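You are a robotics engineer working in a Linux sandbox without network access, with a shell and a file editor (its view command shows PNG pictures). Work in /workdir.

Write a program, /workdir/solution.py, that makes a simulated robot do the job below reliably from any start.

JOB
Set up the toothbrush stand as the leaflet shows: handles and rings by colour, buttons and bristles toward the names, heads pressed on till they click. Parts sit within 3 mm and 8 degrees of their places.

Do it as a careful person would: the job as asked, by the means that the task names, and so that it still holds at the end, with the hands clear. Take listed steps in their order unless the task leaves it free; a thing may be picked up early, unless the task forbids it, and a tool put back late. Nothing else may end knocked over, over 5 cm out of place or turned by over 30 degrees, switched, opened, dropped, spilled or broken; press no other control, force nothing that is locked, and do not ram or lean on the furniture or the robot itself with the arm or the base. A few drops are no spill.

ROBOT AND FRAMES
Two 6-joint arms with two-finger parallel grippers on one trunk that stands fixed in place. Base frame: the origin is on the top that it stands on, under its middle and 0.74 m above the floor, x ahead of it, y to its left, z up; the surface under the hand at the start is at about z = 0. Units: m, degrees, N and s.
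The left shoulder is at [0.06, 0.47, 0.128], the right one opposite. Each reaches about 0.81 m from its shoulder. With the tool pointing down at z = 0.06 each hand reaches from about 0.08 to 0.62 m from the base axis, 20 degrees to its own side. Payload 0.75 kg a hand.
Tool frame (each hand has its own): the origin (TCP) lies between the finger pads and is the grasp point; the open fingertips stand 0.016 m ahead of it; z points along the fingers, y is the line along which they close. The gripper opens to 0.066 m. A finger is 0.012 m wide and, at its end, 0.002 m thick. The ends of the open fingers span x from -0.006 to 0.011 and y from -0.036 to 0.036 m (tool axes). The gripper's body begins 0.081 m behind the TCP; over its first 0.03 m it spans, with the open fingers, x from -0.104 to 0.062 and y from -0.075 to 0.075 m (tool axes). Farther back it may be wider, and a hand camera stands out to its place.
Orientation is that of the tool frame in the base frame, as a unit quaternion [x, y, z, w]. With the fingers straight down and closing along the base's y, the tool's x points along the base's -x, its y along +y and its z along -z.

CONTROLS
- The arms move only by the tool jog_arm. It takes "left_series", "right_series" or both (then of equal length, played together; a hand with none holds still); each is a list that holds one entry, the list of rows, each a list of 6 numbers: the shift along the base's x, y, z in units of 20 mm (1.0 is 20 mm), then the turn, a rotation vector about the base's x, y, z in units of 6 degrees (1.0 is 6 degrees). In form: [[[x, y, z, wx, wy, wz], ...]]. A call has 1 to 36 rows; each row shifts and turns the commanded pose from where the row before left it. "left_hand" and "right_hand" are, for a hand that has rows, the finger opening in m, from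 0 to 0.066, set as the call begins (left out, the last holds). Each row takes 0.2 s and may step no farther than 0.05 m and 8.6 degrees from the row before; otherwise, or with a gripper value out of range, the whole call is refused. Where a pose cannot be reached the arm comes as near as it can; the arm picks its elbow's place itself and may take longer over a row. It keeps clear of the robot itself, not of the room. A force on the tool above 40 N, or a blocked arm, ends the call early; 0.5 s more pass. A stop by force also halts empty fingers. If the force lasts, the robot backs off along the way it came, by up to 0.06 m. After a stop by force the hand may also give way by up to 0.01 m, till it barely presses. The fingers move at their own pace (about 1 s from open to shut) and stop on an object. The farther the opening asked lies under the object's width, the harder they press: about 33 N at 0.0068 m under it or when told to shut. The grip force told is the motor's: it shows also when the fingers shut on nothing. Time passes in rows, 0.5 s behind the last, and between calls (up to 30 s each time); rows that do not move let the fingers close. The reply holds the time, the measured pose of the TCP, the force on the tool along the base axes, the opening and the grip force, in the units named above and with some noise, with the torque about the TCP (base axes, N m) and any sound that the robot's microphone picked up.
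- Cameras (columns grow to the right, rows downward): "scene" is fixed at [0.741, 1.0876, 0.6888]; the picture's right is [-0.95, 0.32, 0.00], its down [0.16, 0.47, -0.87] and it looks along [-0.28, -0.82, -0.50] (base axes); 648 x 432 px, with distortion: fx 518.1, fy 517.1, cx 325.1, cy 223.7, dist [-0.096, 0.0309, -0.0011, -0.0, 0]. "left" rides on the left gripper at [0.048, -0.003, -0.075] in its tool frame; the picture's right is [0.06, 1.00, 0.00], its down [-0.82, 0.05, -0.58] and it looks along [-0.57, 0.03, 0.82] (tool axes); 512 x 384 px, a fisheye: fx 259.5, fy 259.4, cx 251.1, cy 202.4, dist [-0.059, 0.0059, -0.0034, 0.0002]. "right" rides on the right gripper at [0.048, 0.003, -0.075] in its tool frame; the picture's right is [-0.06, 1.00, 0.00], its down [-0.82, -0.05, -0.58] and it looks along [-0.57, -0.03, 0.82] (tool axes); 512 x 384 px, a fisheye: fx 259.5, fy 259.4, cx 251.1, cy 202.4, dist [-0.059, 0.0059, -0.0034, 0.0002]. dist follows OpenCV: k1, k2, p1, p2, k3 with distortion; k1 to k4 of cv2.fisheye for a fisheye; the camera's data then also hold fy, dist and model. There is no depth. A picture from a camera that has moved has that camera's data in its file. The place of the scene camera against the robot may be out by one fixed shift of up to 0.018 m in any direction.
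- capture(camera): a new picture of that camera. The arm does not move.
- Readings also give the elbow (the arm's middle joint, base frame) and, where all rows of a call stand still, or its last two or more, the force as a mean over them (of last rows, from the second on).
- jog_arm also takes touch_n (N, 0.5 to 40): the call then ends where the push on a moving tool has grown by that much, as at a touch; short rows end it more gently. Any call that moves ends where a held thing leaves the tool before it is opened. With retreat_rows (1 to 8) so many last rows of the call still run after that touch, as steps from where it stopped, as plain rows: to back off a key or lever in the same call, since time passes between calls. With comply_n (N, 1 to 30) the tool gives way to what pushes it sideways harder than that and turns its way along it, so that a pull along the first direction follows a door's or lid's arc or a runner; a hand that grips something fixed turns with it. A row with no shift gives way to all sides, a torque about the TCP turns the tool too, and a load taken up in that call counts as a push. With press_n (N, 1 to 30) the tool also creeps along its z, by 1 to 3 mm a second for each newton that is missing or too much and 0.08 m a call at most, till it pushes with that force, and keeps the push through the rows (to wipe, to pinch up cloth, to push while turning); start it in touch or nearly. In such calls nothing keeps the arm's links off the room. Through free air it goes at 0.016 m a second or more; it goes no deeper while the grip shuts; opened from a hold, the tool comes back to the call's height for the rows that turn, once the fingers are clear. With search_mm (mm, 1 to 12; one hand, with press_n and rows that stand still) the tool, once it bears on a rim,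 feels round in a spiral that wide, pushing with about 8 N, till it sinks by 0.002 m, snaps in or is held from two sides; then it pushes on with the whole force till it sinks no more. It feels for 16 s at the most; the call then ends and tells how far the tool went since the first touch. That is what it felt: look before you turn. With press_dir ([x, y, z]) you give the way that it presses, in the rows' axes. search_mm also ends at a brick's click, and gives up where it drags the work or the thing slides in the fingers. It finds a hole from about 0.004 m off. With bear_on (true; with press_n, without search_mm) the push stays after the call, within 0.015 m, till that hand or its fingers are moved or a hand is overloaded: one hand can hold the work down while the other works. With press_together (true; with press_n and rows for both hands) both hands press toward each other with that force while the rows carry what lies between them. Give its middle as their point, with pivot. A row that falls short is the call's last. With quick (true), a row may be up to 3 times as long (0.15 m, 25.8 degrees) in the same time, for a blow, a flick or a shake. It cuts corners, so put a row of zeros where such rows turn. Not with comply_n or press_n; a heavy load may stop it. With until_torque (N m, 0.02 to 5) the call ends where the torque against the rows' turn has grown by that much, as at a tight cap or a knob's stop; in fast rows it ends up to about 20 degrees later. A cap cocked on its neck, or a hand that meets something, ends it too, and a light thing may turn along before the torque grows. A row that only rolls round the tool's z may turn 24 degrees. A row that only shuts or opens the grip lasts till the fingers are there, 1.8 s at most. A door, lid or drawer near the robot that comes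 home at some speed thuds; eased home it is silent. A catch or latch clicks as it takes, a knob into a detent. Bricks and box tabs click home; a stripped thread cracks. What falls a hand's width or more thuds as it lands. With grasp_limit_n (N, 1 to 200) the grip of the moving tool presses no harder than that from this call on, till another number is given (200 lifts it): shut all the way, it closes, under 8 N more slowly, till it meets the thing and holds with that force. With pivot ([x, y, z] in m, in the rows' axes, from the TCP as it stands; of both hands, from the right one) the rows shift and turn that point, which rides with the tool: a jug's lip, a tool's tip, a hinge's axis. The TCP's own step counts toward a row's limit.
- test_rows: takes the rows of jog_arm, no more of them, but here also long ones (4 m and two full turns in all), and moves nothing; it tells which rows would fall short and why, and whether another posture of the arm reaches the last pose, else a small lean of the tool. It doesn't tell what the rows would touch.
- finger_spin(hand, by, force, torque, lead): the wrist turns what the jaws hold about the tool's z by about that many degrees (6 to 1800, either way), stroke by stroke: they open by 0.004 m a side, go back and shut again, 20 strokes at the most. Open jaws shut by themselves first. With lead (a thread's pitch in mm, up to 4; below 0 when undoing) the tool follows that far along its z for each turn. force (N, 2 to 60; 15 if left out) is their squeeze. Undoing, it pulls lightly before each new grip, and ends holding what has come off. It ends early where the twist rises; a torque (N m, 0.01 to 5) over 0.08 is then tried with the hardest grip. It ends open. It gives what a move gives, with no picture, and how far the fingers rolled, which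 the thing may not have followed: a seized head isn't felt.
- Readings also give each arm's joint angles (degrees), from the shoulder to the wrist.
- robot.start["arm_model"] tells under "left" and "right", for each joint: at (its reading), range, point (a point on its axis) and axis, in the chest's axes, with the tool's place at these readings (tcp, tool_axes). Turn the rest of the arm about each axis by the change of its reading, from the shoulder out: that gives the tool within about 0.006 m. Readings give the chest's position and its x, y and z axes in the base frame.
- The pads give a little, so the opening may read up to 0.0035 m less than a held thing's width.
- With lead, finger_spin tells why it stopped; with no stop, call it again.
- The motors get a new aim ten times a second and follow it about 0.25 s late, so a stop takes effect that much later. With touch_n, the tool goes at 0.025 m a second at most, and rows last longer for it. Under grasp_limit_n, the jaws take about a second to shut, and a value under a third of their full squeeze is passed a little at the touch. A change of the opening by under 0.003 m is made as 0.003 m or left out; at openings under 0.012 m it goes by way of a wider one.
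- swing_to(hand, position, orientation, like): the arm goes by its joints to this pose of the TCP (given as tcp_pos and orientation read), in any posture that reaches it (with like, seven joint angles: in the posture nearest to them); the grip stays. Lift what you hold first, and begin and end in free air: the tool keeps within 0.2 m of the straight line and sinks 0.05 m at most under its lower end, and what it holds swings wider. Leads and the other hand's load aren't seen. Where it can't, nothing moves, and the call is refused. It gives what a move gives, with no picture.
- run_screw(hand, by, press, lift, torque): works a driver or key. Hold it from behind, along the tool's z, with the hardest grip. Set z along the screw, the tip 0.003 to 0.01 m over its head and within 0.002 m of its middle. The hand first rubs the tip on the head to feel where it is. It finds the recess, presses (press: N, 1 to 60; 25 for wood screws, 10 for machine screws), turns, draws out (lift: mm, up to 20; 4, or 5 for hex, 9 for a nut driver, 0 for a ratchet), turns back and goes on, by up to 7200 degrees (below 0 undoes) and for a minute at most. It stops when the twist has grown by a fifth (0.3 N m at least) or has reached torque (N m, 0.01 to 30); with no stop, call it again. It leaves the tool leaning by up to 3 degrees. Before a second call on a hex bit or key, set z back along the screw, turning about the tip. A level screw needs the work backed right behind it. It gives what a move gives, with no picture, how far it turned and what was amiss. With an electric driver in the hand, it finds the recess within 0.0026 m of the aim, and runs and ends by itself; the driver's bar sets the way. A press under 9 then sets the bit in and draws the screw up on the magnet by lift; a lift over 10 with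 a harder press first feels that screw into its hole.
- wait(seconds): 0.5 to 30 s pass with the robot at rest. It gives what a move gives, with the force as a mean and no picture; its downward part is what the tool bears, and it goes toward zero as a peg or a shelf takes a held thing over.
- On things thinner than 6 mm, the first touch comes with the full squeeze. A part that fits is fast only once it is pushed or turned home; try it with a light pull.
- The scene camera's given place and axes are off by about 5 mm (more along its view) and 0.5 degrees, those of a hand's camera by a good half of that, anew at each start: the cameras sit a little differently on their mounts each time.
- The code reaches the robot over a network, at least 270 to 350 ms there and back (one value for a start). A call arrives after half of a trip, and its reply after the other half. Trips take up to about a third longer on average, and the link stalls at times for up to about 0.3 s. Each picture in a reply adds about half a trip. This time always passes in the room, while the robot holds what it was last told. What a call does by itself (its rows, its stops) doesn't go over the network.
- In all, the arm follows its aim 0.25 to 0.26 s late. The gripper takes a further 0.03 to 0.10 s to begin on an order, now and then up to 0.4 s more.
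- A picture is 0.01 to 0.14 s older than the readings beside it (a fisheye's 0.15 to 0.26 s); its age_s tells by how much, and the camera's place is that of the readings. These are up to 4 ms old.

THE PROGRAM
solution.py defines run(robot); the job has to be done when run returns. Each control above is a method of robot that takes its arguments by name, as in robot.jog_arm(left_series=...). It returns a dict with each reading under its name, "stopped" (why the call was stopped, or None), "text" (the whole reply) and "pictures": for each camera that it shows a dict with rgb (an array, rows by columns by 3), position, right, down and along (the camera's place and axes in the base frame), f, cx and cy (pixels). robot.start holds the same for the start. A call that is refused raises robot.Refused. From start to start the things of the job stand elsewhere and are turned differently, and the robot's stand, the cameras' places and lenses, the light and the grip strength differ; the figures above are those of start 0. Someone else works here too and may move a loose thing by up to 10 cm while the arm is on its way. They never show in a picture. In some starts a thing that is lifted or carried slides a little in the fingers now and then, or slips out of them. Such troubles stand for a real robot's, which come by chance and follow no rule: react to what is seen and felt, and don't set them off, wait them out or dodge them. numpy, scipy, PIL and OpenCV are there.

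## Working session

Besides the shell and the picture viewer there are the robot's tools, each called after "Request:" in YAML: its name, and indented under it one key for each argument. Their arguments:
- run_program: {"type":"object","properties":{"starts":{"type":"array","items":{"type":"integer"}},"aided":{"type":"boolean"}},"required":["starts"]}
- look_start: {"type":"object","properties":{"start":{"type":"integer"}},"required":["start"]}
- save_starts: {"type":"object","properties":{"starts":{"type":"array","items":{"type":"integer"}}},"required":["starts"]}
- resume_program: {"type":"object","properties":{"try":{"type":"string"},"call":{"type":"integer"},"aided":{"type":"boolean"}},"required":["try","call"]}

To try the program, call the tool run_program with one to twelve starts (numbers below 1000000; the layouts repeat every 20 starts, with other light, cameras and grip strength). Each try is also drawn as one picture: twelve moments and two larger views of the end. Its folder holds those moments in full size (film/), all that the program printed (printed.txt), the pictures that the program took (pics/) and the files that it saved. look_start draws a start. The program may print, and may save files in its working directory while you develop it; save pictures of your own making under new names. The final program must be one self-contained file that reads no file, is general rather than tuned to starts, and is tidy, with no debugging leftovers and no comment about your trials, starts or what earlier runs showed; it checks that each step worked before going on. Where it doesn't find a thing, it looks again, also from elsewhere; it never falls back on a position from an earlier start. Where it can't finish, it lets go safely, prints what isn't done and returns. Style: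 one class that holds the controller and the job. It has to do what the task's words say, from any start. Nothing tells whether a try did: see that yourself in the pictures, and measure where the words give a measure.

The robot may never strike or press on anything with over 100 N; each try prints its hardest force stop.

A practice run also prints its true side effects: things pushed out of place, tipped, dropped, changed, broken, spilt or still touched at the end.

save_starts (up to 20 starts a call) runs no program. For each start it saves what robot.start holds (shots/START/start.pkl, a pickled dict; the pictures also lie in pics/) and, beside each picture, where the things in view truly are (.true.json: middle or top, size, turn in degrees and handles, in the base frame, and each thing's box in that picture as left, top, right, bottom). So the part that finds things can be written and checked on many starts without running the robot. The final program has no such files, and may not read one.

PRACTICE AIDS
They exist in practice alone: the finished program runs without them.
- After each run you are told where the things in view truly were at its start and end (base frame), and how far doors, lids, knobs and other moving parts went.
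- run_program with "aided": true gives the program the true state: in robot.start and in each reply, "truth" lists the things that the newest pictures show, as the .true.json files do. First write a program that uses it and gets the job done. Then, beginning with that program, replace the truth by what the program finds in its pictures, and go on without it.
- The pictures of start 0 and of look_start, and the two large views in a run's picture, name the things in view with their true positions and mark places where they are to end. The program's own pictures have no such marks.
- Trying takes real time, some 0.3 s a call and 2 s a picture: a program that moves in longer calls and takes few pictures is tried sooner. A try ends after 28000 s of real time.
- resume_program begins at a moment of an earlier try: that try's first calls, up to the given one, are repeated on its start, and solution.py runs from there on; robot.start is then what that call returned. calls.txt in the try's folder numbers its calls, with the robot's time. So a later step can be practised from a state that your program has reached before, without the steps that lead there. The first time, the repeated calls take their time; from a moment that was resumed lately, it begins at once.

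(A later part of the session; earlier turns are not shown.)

```bash
cd /workdir && cat src/25_colours.py src/27_grips.py src/30_filter.py
```

```text
# ---------------------------------------------------------------- colours and rough matching

# Each colour is a stretch, from washed out to full, in (log red/green, log blue/green), counted from the table's.
TABLE_BLUE = np.array([-0.16, 0.15])
HUES = {'table': [[-0.05, 0.05], [0.04, -0.05]], 'white': [[0.16, -0.16], [0.24, -0.28]],
        'wood': [[0.33, -0.42], [0.41, -0.58]], 'green': [[-0.01, -0.26], [-0.2, -0.48]],
        'teal': [[-0.26, -0.13], [-1.2, -0.12]], 'blue': [[-0.04, 0.23], [-0.35, 0.65]],
        'pink': [[0.36, -0.01], [0.85, 0.09]], 'yellow': [[0.3, -0.78], [0.36, -1.9]]}
HUE_OF = {'stand': 'white', 'leaflet': 'white', 'head': 'white', 'block': 'wood', 'board': 'wood', 'cup': 'green'}


def hue_charts():
    """For each colour, how much each cell of the colour plane belongs to it."""
    plane = np.stack(np.meshgrid(*[np.arange(-200, 200) / 100] * 2), -1)
    charts = []
    for a, b in np.array(list(HUES.values())):
        along = np.clip((plane - a) @ (b - a) / np.square(b - a).sum(), 0, 1)
        charts.append(-np.linalg.norm(plane - a - along[..., None] * (b - a), axis=-1) / 0.025)
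    charts = np.exp(charts - np.max(charts, 0))
    return dict(zip(HUES, (charts / charts.sum(0)).astype(np.float32)))


HUE_CHARTS = hue_charts()


def probe_rows(sides, *ends):
    """Rows of (height, radius, margin inward, margin outward, angle round the line of sight)."""
    rows = [(*station, angle) for station in sides for angle in (0, 180)]
    rows += [(*station, sign * angle) for station, sign in zip(ends, (-1, 1)) for angle in (35, 70, 110, 145)]
    return np.array(rows) * [0.001, 0.001, 0.001, 0.001, DEG]


PROBES = {'handle': probe_rows([(z, 14, 4, 4) for z in (8, 32, 50, 70, 85, 97)] + [(114, 10.3, 3, 3)],
                               (0, 14, 5, 4), (117, 9.5, 3, 4)),
          'ring': probe_rows([(1, 9, 1.7, 2), (7, 9, 1.7, 2)], (0, 9, 1.7, 2), (8, 9, 1.7, 2)),
          'head': probe_rows([(4, 6.5, 3, 3), (14, 5.8, 3, 3), (25, 4.8, 2.5, 3), (36, 3.7, 2.2, 3)], (0, 6.5, 3, 4)),
          'cup': probe_rows([(8, 24, 7, 6), (28, 25, 7, 6), (48, 26, 7, 6), (68, 27, 7, 6)], (0, 23.5, 7, 6), (75, 27, 7, 6))}
BRUSH_CORNERS = np.array([[x * side, y, z] for x, y in ((4.8, 2.2), (4.2, -11)) for side in (-1, 1) for z in (58, 78)]) / 1000
FOUND = {'stand': 0.55, 'leaflet': 0.4, 'board': 0.5, 'block': 0.4, 'cup': 0.45, 'handle': 0.4, 'ring': 0.42, 'head': 0.6}
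LENGTH = {'handle': SHAFT_TOP, 'ring': RING_HEIGHT, 'head': 0.08, 'cup': 0.075}
SEATS = {'stand': np.c_[HOLE_X, np.zeros(5), np.full(5, HOLE_FLOOR)],
         'block': np.array([[0, y, 0.006] for y in (-0.09, -0.03, 0.03, 0.09)]),
         'board': np.array([[0.028, y, 0.012] for y in (-0.09, -0.03, 0.03, 0.09)])}


def flat_probes(kind, eye, margin):
    """Pairs of points within and without the outline of a slab or the leaflet, seen from eyes in its frame."""
    size = SLABS.get(kind)
    corners = LEAFLET if size is None else np.array([[-1, -1, 2], [1, -1, 2], [1, 1, 2], [-1, 1, 2]]) * size / 2
    inner, outer = [], []
    for a, b, c in zip(corners, np.roll(corners, -1, 0), np.roll(corners, -2, 0)):
        points, outward = stroke(a, b, 0.035)[0], unit(b - c)
        facing = ((eye - a) @ outward > 0) * (size is not None)
        inner.append(points - margin * outward)
        outer.append(points + margin * outward - facing[:, None, None] * a[2] * UP)
    for x, radius in zip(HOLE_X, HOLE_RADIUS) if kind == 'stand' else ():
        radial = np.array([[1, 0, 0], [-1, 0, 0], [0, 1, 0], [0, -1, 0]])
        inner.append([x, 0, size[2]] + (radius + 0.006) * radial)
        outer.append(np.tile([x, 0, size[2]] + (radius - 0.007) * radial, (len(eye), 1, 1)))
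    return np.vstack(inner), np.concatenate(outer, 1)


def probes(kind, T, view, widen):
    """Pairs of points just within and just without the outline that a view would show at poses T."""
    eye = view.T[:3, 3]
    if kind not in PROBES:
        local = (inverse(T) @ np.r_[eye, 1])[:, :3]
        return [carry(T, points) for points in flat_probes(kind, local, (0.007 if kind in SLABS else 0.014) * widen)]
    z, radius, inward, outward, angle = PROBES[kind].T[..., None]
    axis = T[:, None, :3, 2]
    centres = T[:, None, :3, 3] + z * axis
    ray = centres - eye
    side = unit(np.cross(axis + 1e-4, ray))
    out = np.cos(angle) * side + np.sin(angle) * unit(np.cross(ray, side))
    rim = centres + radius * unit(out - axis * (out * axis).sum(-1, keepdims=True))
    pixel = np.linalg.norm(ray, axis=-1, keepdims=True) / view.focal[0]
    inner, outer = rim - inward * out, rim + (widen * outward + pixel) * out
    if kind == 'head':
        corners, angle = carry(T, BRUSH_CORNERS), np.arange(-45, 226, 27)[:, None] * DEG
        out = np.cos(angle) * side[:, :1] + np.sin(angle) * unit(np.cross(ray, side))[:, :1]
        rim = np.take_along_axis(corners, (out @ corners.swapaxes(1, 2)).argmax(2)[..., None], 1)
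        inner = np.concatenate([inner, 0.8 * rim + 0.2 * corners.mean(1, keepdims=True)], 1)
        outer = np.concatenate([outer, rim + (widen * 0.002 + pixel[:, :1]) * out], 1)
    return inner, outer


def nudged_many(T, d):
    return pose(T[:3, 3] + d[:, :3], Rotation.from_rotvec(d[:, 3:]).as_matrix() @ T[:3, :3])


# ---------------------------------------------------------------- ways to hold the parts

# For each grip: its height on the part, the width there, the step of its headings round the part,
# its pitches against the part's axis, and what speaks against it.
GRIPS = {'handle': [(0.088, 0.028, 15, range(-90, 91, 15), 0)],
         'ring': [(0.004, 0.018, 15, range(-90, 91, 10), 0)],
         'head': [(0.066, 0.011, 180, range(-60, 81, 10), 0),
                  (0.03, 0.0086, 15, (-90, -75, -60, -45, -30, 30, 45, 60, 75, 90), 0.7)],
         'cup': [(0.05, 0.051, 15, range(-60, 76, 15), 0)]}
OPENING = {'handle': 0.040, 'ring': 0.030, 'head': 0.030, 'cup': OPEN}
SQUEEZE = {'handle': 200, 'ring': 200, 'head': 200, 'cup': 22}
BEST_PITCH = {'handle': 15 * DEG, 'ring': 5 * DEG, 'head': 10 * DEG, 'cup': 15 * DEG}
# How far over its seat a part first has to fit, how far aside it may be there, and how hard it may be pressed.
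ENTRY = {'handle': 0.020, 'ring': 0.008, 'head': SHAFT_TOP - HEAD_SEAT, 'cup': 0.020}
PLAY = {'handle': 0.0006, 'ring': 0.0012, 'head': 0.0018, 'cup': 0.0006}
PRESS = {'handle': 8, 'ring': 0, 'head': 36, 'cup': 12}
HOVER = 0.045
FACED = ('handle', 'head')
SPINS = upright(np.zeros(3), np.arange(0, 360, 15) * DEG)
RING_FLIPPED = pose(RING_HEIGHT * UP, about(0, np.pi))


def lowest(kind, T):
    """The height of a round part's lowest point."""
    radius, z = PROFILES[kind].T
    return T[2, 3] + (z * T[2, 2] - radius * np.sin(tilt_of(T))).min()


def grasps(kind, T):
    """Tool poses in the frame of a part that rests at T, with their widths and what speaks against them."""
    rows, lying = [], tilt_of(T) > 15 * DEG
    for height, width, step, pitches, against in GRIPS[kind]:
        headings = np.arctan2(T[2, 1], T[2, 0]) + np.array([0, np.pi]) if lying else np.arange(90, 450, step) * DEG
        rows += [(height, width, heading, pitch * DEG, against) for heading in headings for pitch in pitches
                 if not (lying and step == 180)]
    height, width, heading, pitch, against = np.array(rows).T
    R = hand_axes(heading, pitch)
    depth = 0.004 + 0.005 * np.abs(np.sin(pitch)) * (kind != 'ring')
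    tools = T @ pose(height[:, None] * UP - R @ PAD + depth[:, None] * R[..., 2], R)
    tips = carry(tools, PAD + np.array([[-0.005, 0, 0], [0.005, 0, 0]]))[..., 2].min(1)
    tools = shifted(tools, np.maximum(lowest(kind, T) + 0.001 - tips, 0)[:, None] * UP)
    return inverse(T) @ tools, width, against + 0.3 * np.abs(pitch - BEST_PITCH[kind]) + 0.25 * (pitch < 0) * (kind != 'ring')


def leaning(kind, G):
    """How a part leans as it is put on the table with grasps G: a ring falls flat from there by itself."""
    fingers = G[:, :3, 2]
    lean = np.clip(np.arccos(-fingers[:, 2:].clip(-1, 1)) - 45 * DEG, 0, 45 * DEG) * (kind == 'ring')
    R = Rotation.from_rotvec(lean * unit(np.cross(UP, fingers))).as_matrix()
    return pose((0.009 * np.sin(lean) + 0.004 * np.cos(lean)) * UP - 0.004 * R[..., 2], R)


# ---------------------------------------------------------------- the controller and the job

FAR = 9.0
FITTED, THERE, HIDDEN, GONE = 'fitted', 'there', 'hidden', 'gone'
OFFSETS, FLEX, MOUNT, WANDER = slice(0, 6), slice(6, 9), slice(9, 15), slice(15, 21)
FLEXING = [1, 2, 4]
WANDER_SPREAD = np.array([0.0004] * 3 + [0.15 * DEG] * 3)
ARM_SPREAD = np.r_[np.array([1.5, 0.8, 0.8, 3, 2.5, 1.5]) * DEG, np.array([0.05, 0.2, 0.4]) * DEG,
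                   [0.004] * 3, [0.35 * DEG] * 3, WANDER_SPREAD]
SAG = np.array([0, 0.13, 0.16, 0.6, 0.5, 0]) * DEG
FRICTION = np.array([0.29, 0.1, 0.45, 0.08, 0.1, 0.36]) * DEG
FRICTION_PER_LOAD = np.array([0, 0.075, 0, 0.2, 0, 0]) * DEG
JOINT_SETS = (np.arange(1, 64)[:, None] >> np.arange(6) & 1).astype(bool)
PARKED = np.array([0, -25, 75, 0, 100, 0]) * DEG
HEIGHTS = {'leaflet': 0.275, 'stand': 0.04, 'block': 0.04, 'board': 0.04, 'cup': 0.08, 'handle': 0.16, 'ring': 0.02, 'head': 0.095}
SLIDE_ON_TABLE = np.array([0.002, 0.002, 0.0001, 0.0005, 0.0005, 1.2 * DEG])
SLIDE_IN_SEAT = np.array([0.0007, 0.0007, 0.0015, DEG, DEG, DEG])
SLIDE_IN_HAND = np.array([0.002, 0.0003, 0.002, DEG, 3 * DEG, 1.5 * DEG])
SLIDE_IN_GRASP = np.array([0.0003, 0.003, 0.0003, 1.5 * DEG, 0.8 * DEG, 1.5 * DEG])
BASES = np.array([[0.0, -0.59], [0.15, 0.59]])


class ToothbrushJob:
    """Holds the robot, what is known of the table, and the steps of the job.

    One Kalman filter holds the poses of all things together with what is wrong in the readings of
    the arms and in the places of the cameras. Every picture is fitted with the known outlines and
    fed to it, so the arms grow more exact as the work goes on.
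    """

    def __init__(self, robot):
        self.robot = robot
        self.reading = robot.start
        self.covariance = np.zeros((0, 0))
        self.things = []
        self.table = np.array([[-0.35, -0.59], [0.75, 0.59]])
        self.ceiling, self.overhang = HEIGHTS['leaflet'], 0.04
        self.random = np.random.default_rng(0)
        self.arms = {hand: self.new_arm(hand) for hand in HANDS}
        for hand in HANDS:
            self.guess_aim(hand)
        self.scene = Record(error=np.zeros(6), slot=self.new_slot([0.009] * 3 + [0.6 * DEG] * 3), blues=[], light=4.9)
        self.stand, self.leaflet, self.board, self.block, self.cup = map(
            self.new_thing, ('stand', 'leaflet', 'board', 'block', 'cup'))
        self.handles, self.rings = ([self.new_thing(kind, colour) for colour in COLOURS] for kind in ('handle', 'ring'))
        self.heads = [self.new_thing('head') for _ in COLOURS]
        for part, seat in zip(self.handles + [self.cup], SEATS['stand']):
            part.holder, part.seat = self.stand, seat
        for ring, handle in zip(self.rings, self.handles):
            ring.holder, ring.seat = handle, SHOULDER_Z * UP
        self.views, self.given_up, self.setbacks = [], [], 0

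    # ------------------------------------------------------------ the filter

    def new_slot(self, spread):
        n = len(self.covariance)
        self.covariance = np.pad(self.covariance, (0, len(spread)))
        self.covariance[n:, n:] = np.diag(np.square(spread))
        return slice(n, n + len(spread))

    def new_arm(self, hand):
        read = self.read_pose(hand)
        q = self.read_joints(hand)
        return Record(error=np.zeros(21), slot=self.new_slot(ARM_SPREAD), q=q,
                      mount=inverse(read) @ self.given_pose(self.robot.start['pictures'][hand]),
                      aim=None, lag=None, doubt=None, opening=self.reading[hand + '_gripper_width'],
                      pictured=None, view=None, load=None, trail=[], barred=[], blues=[], light=4.9)

    def new_thing(self, kind, colour=None):
        thing = Record(slot=self.new_slot(np.zeros(6)), name=f'{colour} {kind}' if colour else kind, kind=kind,
                       hue=colour or HUE_OF[kind], T=pose(-UP), hand=None, base=None, lost=True, fits=0, facing=0,
                       verdict=HIDDEN, missed=0, steady=0, excused=False, rest=None, holder=None, seat=None, clicked=False)
        self.things.append(thing)
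        return thing

    def reset(self, thing, T, spread, base=None):
        """Gives a thing a new resting pose, tied to that of its base if it has one."""
        thing.T, thing.hand, thing.base, thing.lost, thing.missed = T, None, base, False, 0
        self.covariance[thing.slot, :] = self.covariance[:, thing.slot] = 0
        if base:
            tie = lever(T[:3, 3] - base.T[:3, 3])
            self.covariance[thing.slot, :] = tie @ self.covariance[base.slot, :]
            self.covariance[:, thing.slot] = self.covariance[:, base.slot] @ tie.T
        self.loosen(thing, spread)

    def attach(self, part, hand, grip):
        """Notes that a part now rides with a tool, whose pads have drawn its point grip to their middle."""
        tool, change = self.tool(hand), np.eye(len(self.covariance))
        change[part.slot] -= lever(part.T[:3, 3] - tool[:3, 3]) @ self.tool_slope(hand)
        change[part.slot] = np.kron(np.eye(2), tool[:3, :3].T) @ change[part.slot]
        self.covariance = change @ self.covariance @ change.T
        part.rest, part.T, part.hand, part.base = part.T, inverse(tool) @ part.T, hand, None
        self.arms[hand].load = part
        self.loosen(part, SLIDE_IN_GRASP)
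        H, spread = np.zeros((2, len(self.covariance))), np.array([0.0002, 0.5 * DEG])
        H[:, part.slot] = lever(part.T[:3, :3] @ grip)[1], np.r_[0, 0, 0, np.cross(part.T[:3, 2], [0, 1, 0])]
        self.correct(H / spread[:, None], -np.array([carry(part.T, grip)[1], part.T[1, 2]]) / spread)

    def relocate(self, thing, T, spread, base):
        """Notes that a thing has come to rest at T, and all that sits on it with it."""
        moved = T @ inverse(thing.rest if thing.hand else thing.T)
        self.reset(thing, T, spread, base)
        for rider in self.riders(thing)[1:]:
            self.reset(rider, moved @ rider.T, [0.001] * 3 + [DEG] * 3, rider.base)

    def riders(self, thing):
        """A thing and all that sits on it."""
        return [thing] + [rider for other in self.things if other.base is thing for rider in self.riders(other)]

    def bases(self, thing):
        """All that a thing sits on, from the top down."""
        return [thing.base] + self.bases(thing.base) if thing.base else []

    def loosen(self, thing, spread):
        """Doubts the pose of a thing along with those of its riders; a held thing turns about the pads."""
        ties = np.zeros((len(self.covariance), 6))
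        for rider in [thing] if thing.hand else self.riders(thing):
            ties[rider.slot] = lever(rider.T[:3, 3] - (PAD if thing.hand else thing.T[:3, 3])) * spread
        self.covariance += ties @ ties.T
        thing.steady = 0

    def correct(self, H, miss):
< truncated lines 267-292 >
...ne):
        """Where the tool truly is, now or at the joint readings q."""
        return nudged(forward(hand, self.true_joints(hand, q)), self.arms[hand].error[WANDER])

    def tool_slope(self, hand, q=None):
        """How the tool's true pose changes with the filter's state."""
        arm = self.arms[hand]
        q = arm.q if q is None else q
        J = jacobian(hand, self.true_joints(hand, q))
        slope = np.zeros((6, len(self.covariance)))
        slope[:, arm.slot] = np.hstack([J, J[:, FLEXING] * self.flex_load(hand, q), np.zeros((6, 6)), np.eye(6)])
        return slope

    def mount(self, hand):
        """The camera's pose in the tool's frame."""
        return nudged(self.arms[hand].mount, self.arms[hand].error[MOUNT])

    def where(self, thing):
        return self.tool(thing.hand) @ thing.T if thing.hand else thing.T

    def thing_slope(self, thing):
        slope = np.zeros((6, len(self.covariance)))
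        if thing.hand:
            tool = self.tool(thing.hand)
            slope = lever(tool[:3, :3] @ thing.T[:3, 3]) @ self.tool_slope(thing.hand)
        if thing.slot:
            slope[:, thing.slot] = np.kron(np.eye(2), tool[:3, :3]) if thing.hand else np.eye(6)
        return slope

    def aim_view(self, view):
        """Sets the view's pose from the filter and returns how it changes with the state."""
        if view.name == 'scene':
            view.T = nudged(view.given, self.scene.error)
            slope = np.zeros((6, len(self.covariance)))
            slope[:, self.scene.slot] = np.eye(6)
            return slope
        arm, q = self.arms[view.name], view.stances[view.name][0]
        tool = self.tool(view.name, q)
        view.T = tool @ self.mount(view.name)
        slope = lever(view.T[:3, 3] - tool[:3, 3]) @ self.tool_slope(view.name, q)
        slope[:, arm.slot][:, MOUNT] = np.kron(np.eye(2), tool[:3, :3])
        return slope

    def seeming_slope(self, view, thing):
        """How the pose in which a view shows a thing changes with the state."""
        camera = self.aim_view(view)
        return self.thing_slope(thing) - lever(self.where(thing)[:3, 3] - view.T[:3, 3]) @ camera

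    # ------------------------------------------------------------ readings and pictures

    def read_pose(self, hand):
        return pose(self.reading[hand + '_tcp_pos'], Rotation.from_quat(self.reading[hand + '_orientation']).as_matrix())

    def read_joints(self, hand):
        q = np.array(self.reading[hand + '_joint angles'])[[0, 1, 3, 4, 5, 6]] * JOINT_SIGNS[hand] * DEG
        weight = np.array([1e4] * 3 + [1e3] * 3)
        A = np.vstack([jacobian(hand, q) * weight[:, None], 2e3 * np.eye(6)])
        miss = np.r_[gap(forward(hand, q), self.read_pose(hand)) * weight, np.zeros(6)]
        return q + np.linalg.lstsq(A, miss, rcond=None)[0]

    def take_reading(self, reply):
        self.reading = reply
        clicked = any(sound in str(reply.get('heard')) for sound in ('snap', 'click'))
        for hand, arm in self.arms.items():
            arm.q, arm.opening = self.read_joints(hand), reply[hand + '_gripper_width']
            if clicked and arm.load and self.engaged(arm.load, 0.015):
                arm.load.clicked = True

    @staticmethod
    def given_pose(picture):
        axes = np.array([picture['right'], picture['down'], picture['along']], float).T
        return pose(picture['position'], Rotation.from_matrix(axes).as_matrix())

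    def capture(self, camera):
        view = self.new_view(camera, self.robot.capture(camera=camera)['pictures'][camera])
        self.views = self.views[-13:] + [view]
        return view

    def new_view(self, camera, picture):
        view = Record(name=camera, image=np.asarray(picture['rgb'], np.float32), given=self.given_pose(picture),
                      focal=np.array([picture['f'], picture.get('fy', picture['f'])]),
                      centre=np.array([picture['cx'], picture['cy']]), fisheye=picture.get('model') == 'fisheye',
                      dist=np.array(picture.get('dist', np.zeros(5)), float), veto=False)
        if camera in self.arms:
            arm = self.arms[camera]
            arm.q = joints_near(camera, view.given @ inverse(arm.mount), arm.q, 0.01)
            kept = 0 if arm.pictured is None else np.exp(-np.linalg.norm(arm.q - arm.pictured) / 0.4 - 0.02)
            wander = np.arange(len(self.covariance))[arm.slot][WANDER]
            arm.error[WANDER] *= kept
            self.covariance[wander, :] *= kept
            self.covariance[:, wander] *= kept
            self.covariance[wander, wander] += (1 - kept ** 2) * WANDER_SPREAD ** 2
            arm.pictured = arm.q
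            arm.view = view
        view.stances = {hand: (arm.q, arm.opening) for hand, arm in self.arms.items()}
        self.aim_view(view)
        height, width = view.image.shape[:2]
        view.grid = rays(view, np.stack(np.meshgrid(np.arange(1.5, width, 4), np.arange(1.5, height, 4)), -1)) @ view.T[:3, :3]
        self.mask_robot(view)
        self.sort_colours(view)
        return view

    def hand_mask(self, view, opening):
        """Pixels of a hand's camera that show its fingers or nothing."""
        rim = (cv2.blur(view.image.max(2), (5, 5)) < 12).astype(np.uint8)
        labels = cv2.connectedComponents(rim)[1]
        mask = rim * np.isin(labels, labels[[0, 0, -1, -1], [0, -1, 0, -1]])
        tool = view.T @ inverse(self.mount(view.name))
        for hull in FINGER_HULLS:
            for side in (-1, 1):
                self.draw_hull(mask, view, carry(tool, (hull + [0, opening / 2, 0]) * [1, side, 1]))
        return mask

    def mask_robot(self, view):
        """Finds the pixels that show the robot or nothing, and how far off it is there."""
        depth = np.full(view.image.shape[:2], FAR, np.float32)
        balls = np.vstack([POST_BALLS] + [part for hand, (q, opening) in view.stances.items()
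                                          for part in self.robot_balls(hand, q, opening)[2 * (hand == view.name):]])
        near = np.linalg.norm(balls[:, :3] - view.T[:3, 3], axis=1) - balls[:, 3]
        self.draw_balls(depth, view, balls[np.argsort(-near)], -np.sort(-near))
        if view.name in self.arms:
            depth[self.hand_mask(view, view.stances[view.name][1]) > 0] = 0
        depth[:2] = depth[-2:] = depth[:, :2] = depth[:, -2:] = 0
        view.depth = cv2.erode(depth, np.ones((5, 5), np.uint8))
        view.blocked = (view.depth < FAR).astype(np.uint8)

    @staticmethod
    def draw_hull(mask, view, corners):
        t = np.linspace(0, 1, 4)[:, None, None, None]
        uv = project(view, (corners[:, None] * t + corners * (1 - t)).reshape(-1, 3))
        cv2.fillConvexPoly(mask, cv2.convexHull(np.round(uv * 8).astype(np.int32)), 1, shift=3)

    @staticmethod
    def solid_depth(view, corners):
        """How far off a large convex solid is at each pixel, by way of a coarse grid of rays."""
        planes = ConvexHull(carry(inverse(view.T), corners)).equations
        slope = view.grid @ planes[:, :3].T
        meets = -planes[:, 3] / np.where(slope == 0, 1e-9, slope)
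        enters = np.where(slope < 0, meets, 0).max(-1).clip(0)
        depth = np.where(enters < np.where(slope > 0, meets, FAR).min(-1), enters, FAR)
        return cv2.resize(depth, view.image.shape[1::-1], interpolation=cv2.INTER_NEAREST)

    @staticmethod
    def draw_balls(mask, view, balls, values=1.0):
        local = carry(inverse(view.T), balls[:, :3])
        distance = np.linalg.norm(local, axis=1)
        ahead = local[:, 2] > (0.15 if view.fisheye else 0.6) * distance
        rows = np.c_[pixels(view, local), np.minimum(balls[:, 3] / distance * view.focal[0], 400), values + 0 * distance]
        for u, v, radius, value in rows[ahead]:
            cv2.circle(mask, (int(u * 8), int(v * 8)), int(radius * 8.6), value, -1, shift=3)

    def robot_balls(self, hand, q, opening):
        """The gripper, the forearm, the upper arm and the base of an arm, at the joint readings q."""
        balls = tool_balls(opening)
        upper, fore = (np.c_[links, np.full(len(links), LINK_RADIUS)] for links in arm_balls(hand, self.true_joints(hand, q)))
        return np.c_[carry(self.tool(hand, q), balls[:, :3]), balls[:, 3]], fore, upper, BASE_BALLS + np.r_[SHOULDER[hand], 0]

    def balls_of(self, thing):
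        balls = PART_BALLS.get(thing.kind, PEG_BALLS)
        return np.c_[carry(self.where(thing), balls[:, :3]), balls[:, 3]]

    def hidden_mask(self, view, thing, skip=()):
        """Pixels where something may stand in front of this thing."""
        reach = self.depth_of(view, thing)
        mask = (view.depth < reach).astype(np.uint8)
        for other in self.things:
            if other is thing or other.lost or other in skip:
                continue
            if other.kind in PART_BALLS and (thing.kind in SLABS or self.in_front(view, other, thing)):
                self.draw_balls(mask, view, self.balls_of(other))
            elif other.kind == 'leaflet' and (reach < FAR or self.in_front(view, other, thing)):
                mask |= self.solid_depth(view, carry(other.T, LEAFLET_BULK)) < reach
        return mask

    # ------------------------------------------------------------ fitting outlines

    def fit(self, view, thing, T, prior, start=None):
        """Fits a thing's outline to the edges in a view, from near pose T whose covariance is prior."""
        blocked = self.hidden_mask(view, thing) if thing.slot else np.zeros_like(view.blocked)
        firm = np.zeros((7, 7))
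        firm[:6, :6], firm[6, 6] = np.linalg.inv(prior + 1e-10 * np.eye(6)), 0.2 ** -2
        x = np.r_[np.zeros(6) if start is None else start, 0]
        for reach in (7, 5, 4, 3, 2, 2):
            now = nudged(T, x[:6])
            eye = carry(inverse(now), view.T[:3, 3])
            if thing.slot:
                step = 2.5 * np.linalg.norm(eye) / view.focal[0]
                points, along, outward, kinds = outline(thing.kind, eye, step)
            else:
                points, along, outward, kinds = finger_outline(self.arms[thing.hand].opening)
            points, along, outward = carry(now, points), along @ now[:3, :3].T, outward @ now[:3, :3].T
            uv = project(view, points)
            slope = (project(view, points[:, None] + 1e-5 * np.eye(3)) - uv[:, None]) / 1e-5
            normals = unit(np.einsum('ni,nij->nj', along, slope)[:, ::-1] * [1, -1])
            pull = np.einsum('nij,nj->ni', slope, normals)
            sign = np.where((pull * outward).sum(1) < 0, -1, 1)[:, None]
            shown = (sample(1 - blocked.astype(np.float32), uv) > 0.9) & self.exposed(thing, points, view.T[:3, 3])
            if shown.sum() < 12:
                return None
            uv, normals, pull, kinds = uv[shown], (normals * sign)[shown], (pull * sign)[shown], kinds[shown]
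            J = np.c_[pull, np.cross(points[shown] - now[:3, 3], pull), kinds > 0]
            miss, strength = find_edges(view.image, uv, normals, reach, (kinds == 3) * 1.0 - (kinds == 2))
            miss = miss - x[6] * J[:, 6]
            trust = np.clip(strength / 8 - 0.25, 0, 1) / 0.4 ** 2
            step = np.zeros(7)
            for _ in range(4):
                weight = trust / (1 + ((miss - J @ step) / (0.25 * reach)) ** 2) ** 2
                step = np.linalg.solve(J.T @ (J * weight[:, None]) + firm, J.T @ (weight * miss) - firm @ x)
            x = x + step
        miss = miss - J @ step
        info = J.T @ (J * weight[:, None])
        pulled = J.T @ (weight * (miss + J @ x))
        grow = info[:6, 6] / (info[6, 6] + firm[6, 6])
        good = (np.abs(miss) < 0.8) & (strength > 3)
        return Record(nudge=x[:6], info=info[:6, :6] - np.outer(grow, info[6, :6]), pull=pulled[:6] - grow * pulled[6],
                      support=good.mean(), count=good.sum(), uv=uv + normals * miss[:, None], good=good)

    def exposed(self, thing, points, eye):
        """Which of these points of a thing are not sunk in a slab or hidden behind its edge."""
        free = np.ones(len(points), bool)
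        for slab in self.things if thing.kind in PROFILES else ():
            if slab.kind in SLABS and not slab.lost:
                top = SLABS[slab.kind][2]
                low = points[:, 2] < top - 0.0015
                through = points + (eye - points) * ((top - points[:, 2]) / np.maximum(eye[2] - points[:, 2], 1e-3))[:, None]
                for place in (points, through):
                    free &= ~(low & (np.abs(carry(inverse(slab.T), place)[:, :2]) < SLABS[slab.kind][:2] / 2).all(1))
        return free

    def absorb(self, view, thing, fit, limit=None):
        """Feeds a fit to the filter, unless it is more at odds with it than limit."""
        slope = self.seeming_slope(view, thing)
        size = 0.02 * np.linalg.norm(fit.nudge[:3]) + 0.003 * np.linalg.norm(fit.nudge[3:])
        distance = np.linalg.norm(self.where(thing)[:3, 3] - view.T[:3, 3])
        floor = np.square([0.0001 + 0.0004 * distance + size] * 3 + [0.06 * DEG + 5 * size] * 3)
        floor[3:] += (3 * DEG) ** 2 * (thing.kind == 'head' and thing.hand == view.name)
        axis = np.r_[0, 0, 0, self.where(thing)[:3, 2]] * (thing.kind == 'head')
        soften = np.linalg.inv(np.eye(6) + fit.info @ (np.diag(floor) + (15 * DEG) ** 2 * np.outer(axis, axis)))
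        scale = np.array([1e-3] * 3 + [1e-2] * 3)
        values, vectors = np.linalg.eigh(soften @ fit.info * np.outer(scale, scale))
        root, vectors = np.sqrt(values[values > 1e-4]), vectors[:, values > 1e-4]
        H, miss = (vectors * root).T / scale @ slope, vectors.T @ (soften @ fit.pull * scale) / root
        fit.odds = miss @ np.linalg.solve(H @ self.covariance @ H.T + np.eye(len(miss)), miss)
        if limit and fit.odds > limit:
            return False
        # A hand sees what it holds alike every time, so that further pictures add nothing.
        if not (thing.slot and thing.hand == view.name and thing.steady > 1 and fit.odds < 10):
            self.correct(H, miss)
        thing.steady += 1
        self.aim_view(view)
        return True

    def fit_fingers(self, view):
        """Finds how the camera sits on its hand from the edges of the fingers."""
        fingers = Record(kind='fingers', hand=view.name, T=np.eye(4), slot=None, steady=0)
        slope = self.seeming_slope(view, fingers)
        prior, tool = slope @ self.covariance @ slope.T, self.tool(view.name)
        unsure = np.trace(prior[:3, :3]) > 0.002 ** 2
        starts = [np.r_[tool[:3, :3] @ [x, y, z], 0, 0, 0] for x in (-0.004, 0, 0.004) for y in (-0.004, 0, 0.004)
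                  for z in (-0.005, 0, 0.005)] if unsure else [None]
        fits = [fit for fit in (self.fit(view, fingers, tool, prior, start) for start in starts) if fit]
        best = max(fits, key=lambda fit: fit.count, default=None)
        found = bool(best) and best.support > 0.7 and self.absorb(view, fingers, best, 60)
        self.mask_robot(view)
        return found
```

```bash
cd /workdir && cat src/40_finding.py
```

```text
    # ------------------------------------------------------------ finding things by their colour

    def sort_colours(self, view):
        """Finds how much each pixel looks like each colour, with the table as the standard."""
        camera = self.arms.get(view.name, self.scene)
        log = np.log(view.image + 6)
        hue, view.light = log[..., [0, 2]] - log[..., 1:2], log.mean(2)
        uv = project(view, self.table_points(0.012) * [1, 1, 0])
        uv = uv[sample(self.open_mask(view, Record(kind='table', hue='white', lost=True)), uv) > 0.9]
        hues, lights = sample(hue, uv), sample(view.light, uv)
        blue = usual = np.median(camera.blues, 0) if len(camera.blues) > 2 else TABLE_BLUE
        for reach in (0.07, 0.06) if len(camera.blues) > 2 else (0.13, 0.1, 0.07):
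            shown = (np.linalg.norm(hues - blue, axis=1) < reach) & (lights > 3.7)
            if shown.sum() > 60:
                blue, camera.light = np.median(hues[shown], 0), np.median(lights[shown])
        if blue is not usual:
            camera.blues.append(blue)
        view.hue = (hue - (blue + np.median(camera.blues or [blue], 0)) / 2).astype(np.float32)
        cells = np.clip(view.hue * 100 + 200, 0, 399)
        view.like = {name: cv2.remap(chart, cells, None, cv2.INTER_LINEAR) for name, chart in HUE_CHARTS.items()}
        view.like['white'] *= np.clip((view.light - camera.light + 0.8) / 0.3, 0, 1)

    def open_mask(self, view, thing):
        """One for the pixels that may show this thing; a half where it has a confusing ground, zero where it cannot show."""
        reach = self.depth_of(view, thing)
        mask, ground = (view.depth < reach).astype(np.uint8), view.blocked.copy()
        for other in self.things:
            if other is thing or other.lost:
                continue
            if other.kind in PART_BALLS:
                balls = self.balls_of(other) + [0, 0, 0, 0.003 * (other.hue == thing.hue)]
                if thing.kind not in PART_BALLS or self.in_front(view, other, thing):
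                    self.draw_balls(mask, view, balls)
                elif other.hue == thing.hue:
                    self.draw_balls(ground, view, balls)
            elif other.kind == 'leaflet' or other.hue == thing.hue:
                corners = LEAFLET_BULK * [1.04, 1.08, 1.04] if other.kind == 'leaflet' else box_corners(
                    SLABS[other.kind] * [0.5, 0.5, 1] + 0.003)
                depth = self.solid_depth(view, carry(other.T, corners))
                mask |= depth < reach
                ground |= depth < FAR
            elif other.kind == 'stand' and thing.kind == 'ring' and carry(inverse(other.T), view.T[:3, 3])[1] < -0.04:
                mask |= self.solid_depth(view, carry(other.T, box_corners([0.16, 0.003, 0.031]) - [0, 0.04, 0])) < reach
        return (1 - mask) * (1 - 0.5 * ground.astype(np.float32))

    def depth_of(self, view, thing):
        """How far from the camera something may be and still hide some of a thing."""
        if thing.lost or thing.kind not in PART_BALLS:
            return FAR
        return np.linalg.norm(self.balls_of(thing)[:, :3] - view.T[:3, 3], axis=1).max()

    def in_front(self, view, one, other):
        """Whether one thing may hide some of the other."""
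        places = np.array([self.where(thing)[:3, 3] for thing in (one, other)]) - view.T[:3, 3]
        if np.linalg.norm((places[0] - places[1])[:2]) < 0.015:
            return other.lost or places[0, 2] > places[1, 2]
        return other.lost or np.linalg.norm(places[0, :2]) < np.linalg.norm(places[1, :2]) - 0.015 or bool(one.hand)

    def match(self, view, mask, thing, T, widen=1.0):
        """For poses T: the share of the outline that the view shows, and the share where it looks like the thing."""
        inner, outer = probes(thing.kind, T, view, widen)
        within, without = project(view, inner), project(view, outer)
        exposed = self.exposed(thing, inner.reshape(-1, 3), view.T[:3, 3]).reshape(inner.shape[:-1])
        beside = sample(mask, without)
        shown = np.minimum(2 * sample(mask, within), 1) * exposed * (0.3 + 0.7 * beside)
        beside = np.maximum(2 * beside - 1, 0)
        if thing.hue == 'white':
            beside = beside * np.clip(1.3 - np.abs(sample(view.light, within) - sample(view.light, without)) / 0.2, 0, 1)
        alike = sample(view.like[thing.hue], within)
        if thing.kind == 'ring':
            # So small a thing blurs into its ground: its colour need show only in part of it.
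            contrast = np.linalg.norm(sample(view.hue, within) - sample(view.hue, without), axis=-1)
            alike = np.maximum(alike, np.minimum(contrast / 0.3, 1) * np.minimum(3 * alike.mean(1, keepdims=True), 1))
        return shown.mean(1), (shown * alike * (1 - beside * sample(view.like[thing.hue], without))).mean(1)

    def ground(self, points):
        """The height of what lies under these points."""
        height = np.zeros(points.shape[:-1])
        for slab in self.things:
            if slab.kind in SLABS and not slab.lost:
                local, size = carry(inverse(slab.T), points)[..., :2], SLABS[slab.kind]
                height[(np.abs(local) < size[:2] / 2).all(-1)] = size[2]
                for seat in SEATS[slab.kind]:
                    height[np.linalg.norm(local - seat[:2], axis=-1) < 0.008] = seat[2]
        return height

    def resting(self, kind, places):
        """The poses in which a thing rests, for rows of (x and y of its middle, yaw, tilt, roll)."""
        R = about(2, places[:, 2]) @ about(1, places[:, 3])
        T = pose(np.c_[places[:, :2], np.zeros(len(places))] - LENGTH.get(kind, 0) / 2 * R[..., 2], R)
        if kind in PROFILES:
            radius, z = PROFILES[kind][PROFILES[kind][:, 0] > 0.003].T
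            centres = carry(T, z[:, None] * UP)
            low = centres + radius[:, None] * R[:, None, :, 0] * (places[:, 3, None, None] > 0)
            T[:, 2, 3] += (self.ground(low) - low[..., 2]).max(1)
        return T @ upright((0, 0, 0), places[:, 4] * (kind == 'head'))

    def seeds(self, thing, views, masks, n):
        """Places where a thing might be, going by the pixels of its colour."""
        random, kind, T = self.random, thing.kind, thing.T
        tilt = np.round(tilt_of(T) / (np.pi / 2)) % 2 * np.pi / 2
        found = [np.r_[carry(T, LENGTH.get(kind, 0) / 2 * UP)[:2], np.arctan2(T[1, 2], T[0, 2]) if tilt else yaw_of(T), tilt, 0]]
        for view, mask in zip(views, masks):
            v, u = np.nonzero(view.like[thing.hue] * mask > 0.5)
            if not len(u):
                continue
            chosen = random.integers(len(u), size=4 * n)
            tilt = random.choice([0, 90 * DEG, 50 * DEG], 4 * n, p=[0.5, 0.4, 0.1]) * (kind in PROFILES)
            places = np.c_[np.zeros((4 * n, 2)), random.uniform(-np.pi, np.pi, 4 * n), tilt, np.zeros(4 * n)]
            if kind in SLABS:
                spots = random.uniform([-0.5, -0.5, 1], [0.5, 0.5, 1], (4 * n, 3)) * SLABS[kind]
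            elif kind == 'leaflet':
                spots = LEAFLET[0] + random.uniform(0, 1, (4 * n, 2)) @ (LEAFLET[[1, 3]] - LEAFLET[0])
            else:
                spots = random.uniform(0.1, 0.8, (4 * n, 1)) * LENGTH[kind] * UP
            spots = carry(self.resting(kind, places), spots[:, None])[:, 0]
            level = spots[:, 2] + (kind in PROFILES) * random.uniform(0, 0.012, 4 * n)
            places[:, :2] = (on_level(view, np.c_[u[chosen], v[chosen]], level) - spots)[:, :2]
            found.append(places[self.on_table(places)][:n])
        for slab in self.things if kind in PROFILES else ():
            if slab.kind in SEATS:
                seats = carry(slab.T, np.vstack([SEATS[slab.kind], SEATS[slab.kind] * [-1, 1, 1]]))
                found.append(np.c_[seats[:, :2], np.zeros((len(seats), 3))])
        return np.vstack(found)

    def on_table(self, points, margin=0.0):
        return ((points[..., :2] > self.table[0] + margin) & (points[..., :2] < self.table[1] - margin)).all(-1)

    def search(self, thing, views):
        """The resting pose in which a thing best matches these views, and how well."""
        kind, random = thing.kind, self.random
        masks = [self.open_mask(view, thing) for view in views]
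        small = kind in PROFILES
        places = self.seeds(thing, views, masks, (2000 if small else 6000) // len(views))
        step = np.array([0.008, 0.008, 0.4, 0.3] if small else [0.03, 0.03, 0.15, 0])
        for widen, kept in ((2.5, 80), (2, 60), (2, 40), (1.5, 25), (1, 15), (1, 8), (1, 4), (1, 1)):
            T = self.resting(kind, places)
            shown, alike = 0.3, 0.0
            for view, mask in zip(views, masks):
                weight = np.minimum(view.focal[0] / 500 / np.linalg.norm(T[:, :3, 3] - view.T[:3, 3], axis=1), 2) ** 2
                seen, matched = self.match(view, mask, thing, T, widen)
                shown, alike = shown + weight * seen, alike + weight * matched
            unusual = 0.04 * (places[:, 3] > 0) + 0.04 * ~np.isin(places[:, 3], (0, 90 * DEG))
            score = alike / shown * self.on_table(places) - unusual
            order = np.argsort(-score)[:kept]
            best = T[order[0]], score[order[0]]
            changed = np.repeat(places[order], 500 // kept, 0)
            changed[:, :3] += step[:3] * random.normal(size=(len(changed), 3)) * random.lognormal(-0.5, 1, (len(changed), 1))
            changed[:, 2] += np.pi * (random.random(len(changed)) < 0.15)
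            changed[:, 4] += random.choice([0, 0.3, 3], len(changed)) * random.normal(size=len(changed))
            leaning = (changed[:, 3] > 0) & (random.random(len(changed)) < 0.4)
            changed[leaning, 3] = np.clip(changed[leaning, 3] + step[3] * random.normal(size=leaning.sum()), 0, 90 * DEG)
            places, step = np.vstack([places[order], changed]), step * 0.72
        return best

    def find_table(self, views):
        """Sets the bounds of the table to the rectangle in which the views show its blue."""
        grid = np.stack(np.meshgrid(np.arange(-0.6, 1.0, 0.01), np.arange(-1, 1, 0.01), [0], indexing='ij'), -1)[:, :, 0]
        blue = np.zeros(grid.shape[:2])
        for view in views:
            blue += sample((view.like['table'] - 0.3) * (1 - view.blocked), project(view, grid))
        spans = [slice(None), slice(50, 150)]
        for axis in (0, 1, 0, 1):
            sums = np.r_[0, np.cumsum(blue[:, spans[1]].sum(1) if axis == 0 else blue[spans[0]].sum(0))]
            end = np.argmax(sums - np.minimum.accumulate(sums))
            spans[axis] = slice(end - np.argmin(sums[end::-1]), max(end, 1))
        corners = grid[spans[0], spans[1]][[0, -1], [0, -1], :2]
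        self.table = np.array([np.minimum(corners[0], BASES[0]), np.maximum(corners[1], BASES[1])])

    def find(self, thing, views):
        """Searches the views for a thing and notes where it is; False if they do not show it."""
        thing.lost = True
        T, score = self.search(thing, views)
        if score < FOUND[thing.kind]:
            return False
        tilt = tilt_of(T)
        level = [0.0004, 0.5 * DEG] if tilt < DEG else [0.001, 4 * DEG] if tilt > 89 * DEG else [0.003, 12 * DEG]
        if thing.kind not in PROFILES:
            level = [0.0002, 0.05 * DEG]
        if thing.kind in ('block', 'board') and T[:3, 0] @ thing.T[:3, 0] < 0:
            T = T @ upright((0, 0, 0), np.pi)
        under = [slab for slab in (self.stand, self.board, self.block) if thing.kind in PROFILES and not slab.lost
                 and box_distance(T[:3, 3], slab.T, SLABS[slab.kind] * [0.5, 0.5, 1]) < 0.001]
        self.relocate(thing, T, [0.008, 0.008, level[0], level[1], level[1], 4 * DEG], under[0] if under else None)
        thing.fits = thing.facing = 0
        return True

    def observe(self, view, thing, support=0.6):
        """Measures a thing in a view and tells how that went."""
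        slope = self.seeming_slope(view, thing)
        prior, T = slope @ self.covariance @ slope.T, self.where(thing)
        mask = self.open_mask(view, thing)
        root = np.linalg.cholesky(prior + np.diag([0.0005] * 3 + [0.003] * 3) ** 2)
        x = np.zeros((1, 6))
        for step, n, kept, widen in ((1.3, 300, 15, 2), (0.5, 150, 8, 1.5), (0.25, 100, 4, 1), (0.12, 60, 1, 1)):
            x = np.vstack([x, np.repeat(x, n // len(x), 0) + step * self.random.normal(size=(n // len(x) * len(x), 6))])
            shown, alike = self.match(view, mask, thing, nudged_many(T, x @ root.T), widen)
            if kept == 15 and shown.mean() < 0.2:
                x, shown, alike = 0 * x, 0 * shown, 0 * alike
                break
            order = np.argsort(0.004 * np.square(x).sum(1) - alike / (shown + 0.1))[:kept]
            x, shown, alike = x[order], shown[order], alike[order]
        verdict = THERE if alike[0] > 0.3 * shown[0] else GONE if shown[0] > 0.5 else HIDDEN
        thing.report = (shown[0], alike[0] / max(shown[0], .01))  # DEV
        if thing.kind == 'leaflet' or (verdict != THERE and not thing.hand):
            return verdict
        fit = self.fit(view, thing, T, prior, root @ x[0] * (np.trace(prior[:3, :3]) > 0.0015 ** 2))
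        good = fit and fit.support > support + 0.1 * (verdict != THERE) and fit.count > (50 if thing.kind in SLABS else 14)
        good = good and self.absorb(view, thing, fit, 40)
        thing.report += (fit.support, fit.count, getattr(fit, 'odds', -1)) if fit else ()  # DEV
        if thing.hand and not good:
            return GONE if fit and fit.support < 0.5 and len(fit.good) > 30 else THERE if fit else HIDDEN
        return FITTED if good else verdict

    def see_ring(self, view, ring):
        """Tells whether a ring is on its handle: it then covers the white collar with its colour."""
        T = self.where(ring.holder)
        eye = carry(inverse(T), view.T[:3, 3]) - SHOULDER_Z * UP
        angles = np.arctan2(eye[1], eye[0]) + np.arange(-40, 41, 10) * DEG
        uv = project(view, carry(T, np.c_[0.00475 * np.cos(angles), 0.00475 * np.sin(angles), SHOULDER_Z + 0.003 + 0 * angles]))
        blocked = self.hidden_mask(view, ring, skip=self.riders(ring.holder))
        if ring.holder.verdict != FITTED or unit(eye)[2] > 0.94 or sample(1 - blocked.astype(np.float32), uv).min() < 0.9:
            return HIDDEN
        share = sample(view.like[ring.hue], uv).mean()
        ring.report = (share, unit(eye)[2])  # DEV
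        return FITTED if share > 0.6 else GONE if share < 0.35 else HIDDEN

    def find_stand(self, views):
        """Takes the stand from the view that shows it best; the views that agree set their cameras by it."""
        stand = self.stand
        found = sorted((self.search(stand, [view]) + (view,) for view in views), key=lambda one: -one[1])
        if found[0][1] < FOUND['stand']:
            return []
        self.reset(stand, found[0][0], [0.05, 0.05, 0.0002, 0.05 * DEG, 0.05 * DEG, 6 * DEG])
        fit = self.fit(found[0][2], stand, stand.T, np.diag([0.005] * 3 + [2 * DEG] * 3) ** 2)
        if not fit or fit.support < 0.6:
            stand.lost = True
            return []
        self.absorb(found[0][2], stand, fit)
        return [found[0][2]] + [view for _, _, view in found[1:] if self.observe(view, stand) == FITTED]

    def find_all(self, wanted, views):
        """Searches the views for these things; twice over, as each thing found explains some of what they show."""
        for view in views:
            self.aim_view(view)
            self.mask_robot(view)
        for thing in wanted * (len(wanted) > 1):
            self.find(thing, views)
        for thing in wanted:
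            if self.find(thing, views):
                measured = 0
                for view in sorted(views, key=lambda view: np.linalg.norm(view.T[:3, 3] - thing.T[:3, 3]) / view.focal[0]):
                    measured += measured < 3 and self.observe(view, thing) == FITTED

    # ------------------------------------------------------------ which way buttons and bristles face

    def spin(self, thing, angle, spread):
        """Turns what is known of a thing about its own axis, and doubts the result by spread."""
        thing.T = thing.T @ upright((0, 0, 0), angle)
        self.covariance[thing.slot, thing.slot][3:, 3:] += spread ** 2 * np.outer(thing.T[:3, 2], thing.T[:3, 2])

    def see_button(self, view, handle):
        """Looks for the button on the side of a handle that faces the camera."""
        T = self.where(handle)
        eye = carry(inverse(T), view.T[:3, 3]) - BUTTON_Z * UP
        fit = abs(unit(eye)[2]) < 0.88 and self.fit(view, handle, T, np.diag([0.0015] * 3 + [DEG] * 3) ** 2)
        if not fit or fit.support < 0.6:
            return False
        T = nudged(T, fit.nudge)
        aside = np.arange(-76, 77, 2) * DEG
        angles, z = np.arctan2(eye[0], -eye[1]) + aside, np.arange(-0.014, 0.0141, 0.0005)
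        radial = np.c_[np.sin(angles), -np.cos(angles), 0 * angles]
        uv = project(view, carry(T, 0.0149 * radial + (BUTTON_Z + z)[:, None, None] * UP))
        hue, free = sample(view.hue, uv), sample(1 - self.hidden_mask(view, handle).astype(np.float32), uv)
        body = np.median(hue[:, 20:-20].reshape(-1, 2), 0)
        to_white = np.mean(HUES['white'], 0) - body
        if to_white @ to_white < 0.3 ** 2:
            return False
        pale = np.clip((hue - body) @ to_white / (to_white @ to_white), 0, 1)
        best = (0.35, None)
        for middle in aside[np.abs(aside) < 47 * DEG]:
            for height in (-0.002, 0, 0.002):
                away = np.hypot(0.0149 * (aside - middle), z[:, None] - height)
                spot, round_it = away < 0.0045, (away > 0.008) & (away < 0.011) & (np.abs(aside) < 50 * DEG)
                contrast = pale[spot].mean() - 1.5 * pale[round_it].mean()
                if contrast > best[0] and free[away < 0.008].min() > 0.9:
                    best = (contrast, np.maximum(pale - 0.5 * pale[spot].max(), 0) * (away < 0.008))
        if best[1] is None:
            return False
        middle = (best[1] @ aside).sum() / best[1].sum()
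        spread = (0.8 + 2.5 * (middle / (45 * DEG)) ** 2) * DEG + 25 * np.linalg.norm(eye) / view.focal[0]
        return self.take_facing(view, handle, wrap(np.arctan2(eye[0], -eye[1]) + middle), spread)

    def take_facing(self, view, thing, miss, spread):
        """Feeds the filter how far a view shows a thing turned about its axis; views that agree add to its facing."""
        slope = self.where(thing)[:3, 2] @ self.seeming_slope(view, thing)[3:]
        if thing.facing and miss ** 2 < 9 * (slope @ self.covariance @ slope + spread ** 2):
            thing.facing = min(thing.facing + 1, 3)
        elif thing.facing > 1:
            thing.facing -= 1
            return False
        else:
            self.spin(thing, miss, 20 * DEG)
            miss, thing.facing = 0.0, 1
        self.correct(slope[None] / spread, np.array([miss / spread]))
        return True

    def face_head(self, views, head):
        """Finds roughly which way the bristles face, from the head's silhouettes."""
        angles = np.arange(0, 360, 10) * DEG
        T = np.repeat(self.where(head) @ upright((0, 0, 0), angles), 25, 0)
        T = shifted(T, np.tile([[x, y, 0] for x, y in 0.0008 * (np.array(list(np.ndindex(5, 5))) - 2)], (36, 1)))
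        score = np.zeros(36)
        for view in views:
            shown, alike = self.match(view, self.open_mask(view, head), head, T)
            score += (alike / (shown + 0.2)).reshape(36, 25).max(1)
        score = ndimage.uniform_filter1d(score, 3, mode='wrap')
        best = score.argmax()
        margin = score[best] - score[np.abs(wrap(angles - angles[best])) > 45 * DEG].max()
        if margin > 0.04:
            self.spin(head, angles[best], 12 * DEG)
        return margin

    def see_bristles(self, view, head):
        """Measures which way the bristles face, from the stripes that the top tufts make."""
        T, middle = self.where(head), np.array([0, -0.0072, 0.0775])
        eye = carry(inverse(T), view.T[:3, 3]) - middle
        if unit(eye)[2] < 0.65 or np.linalg.norm(eye) > 0.22:
            return False
        angles = np.arange(-30, 31) * DEG
        patch = np.stack(np.meshgrid(np.arange(-0.0055, 0.0056, 0.00025), np.arange(-0.003, 0.0031, 0.0005), 0), -1)
        points = middle + np.einsum('aij,yxj->ayxi', about(2, angles), patch[:, :, 0])
        uv = project(view, carry(T, points))
        free = sample(1 - self.hidden_mask(view, head).astype(np.float32), uv[30]).min(0) > 0.9
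        if free.sum() < 24:
            return False
        slopes = np.diff(sample(view.light, uv), axis=2)[..., free[1:] & free[:-1]]
        stripes = np.square(slopes.mean(1)).sum(1)
        best = stripes.argmax()
        head.report = (stripes[best] / np.square(slopes[best]).mean(0).sum(), np.sqrt(stripes[best]))  # DEV
        if not 3 < best < len(angles) - 4 or stripes[best] < 0.6 * np.square(slopes[best]).mean(0).sum():
            return False
        weights = np.maximum(stripes - 0.8 * stripes[best], 0)
        return self.take_facing(view, head, weights @ angles / weights.sum(), 2 * DEG)
```

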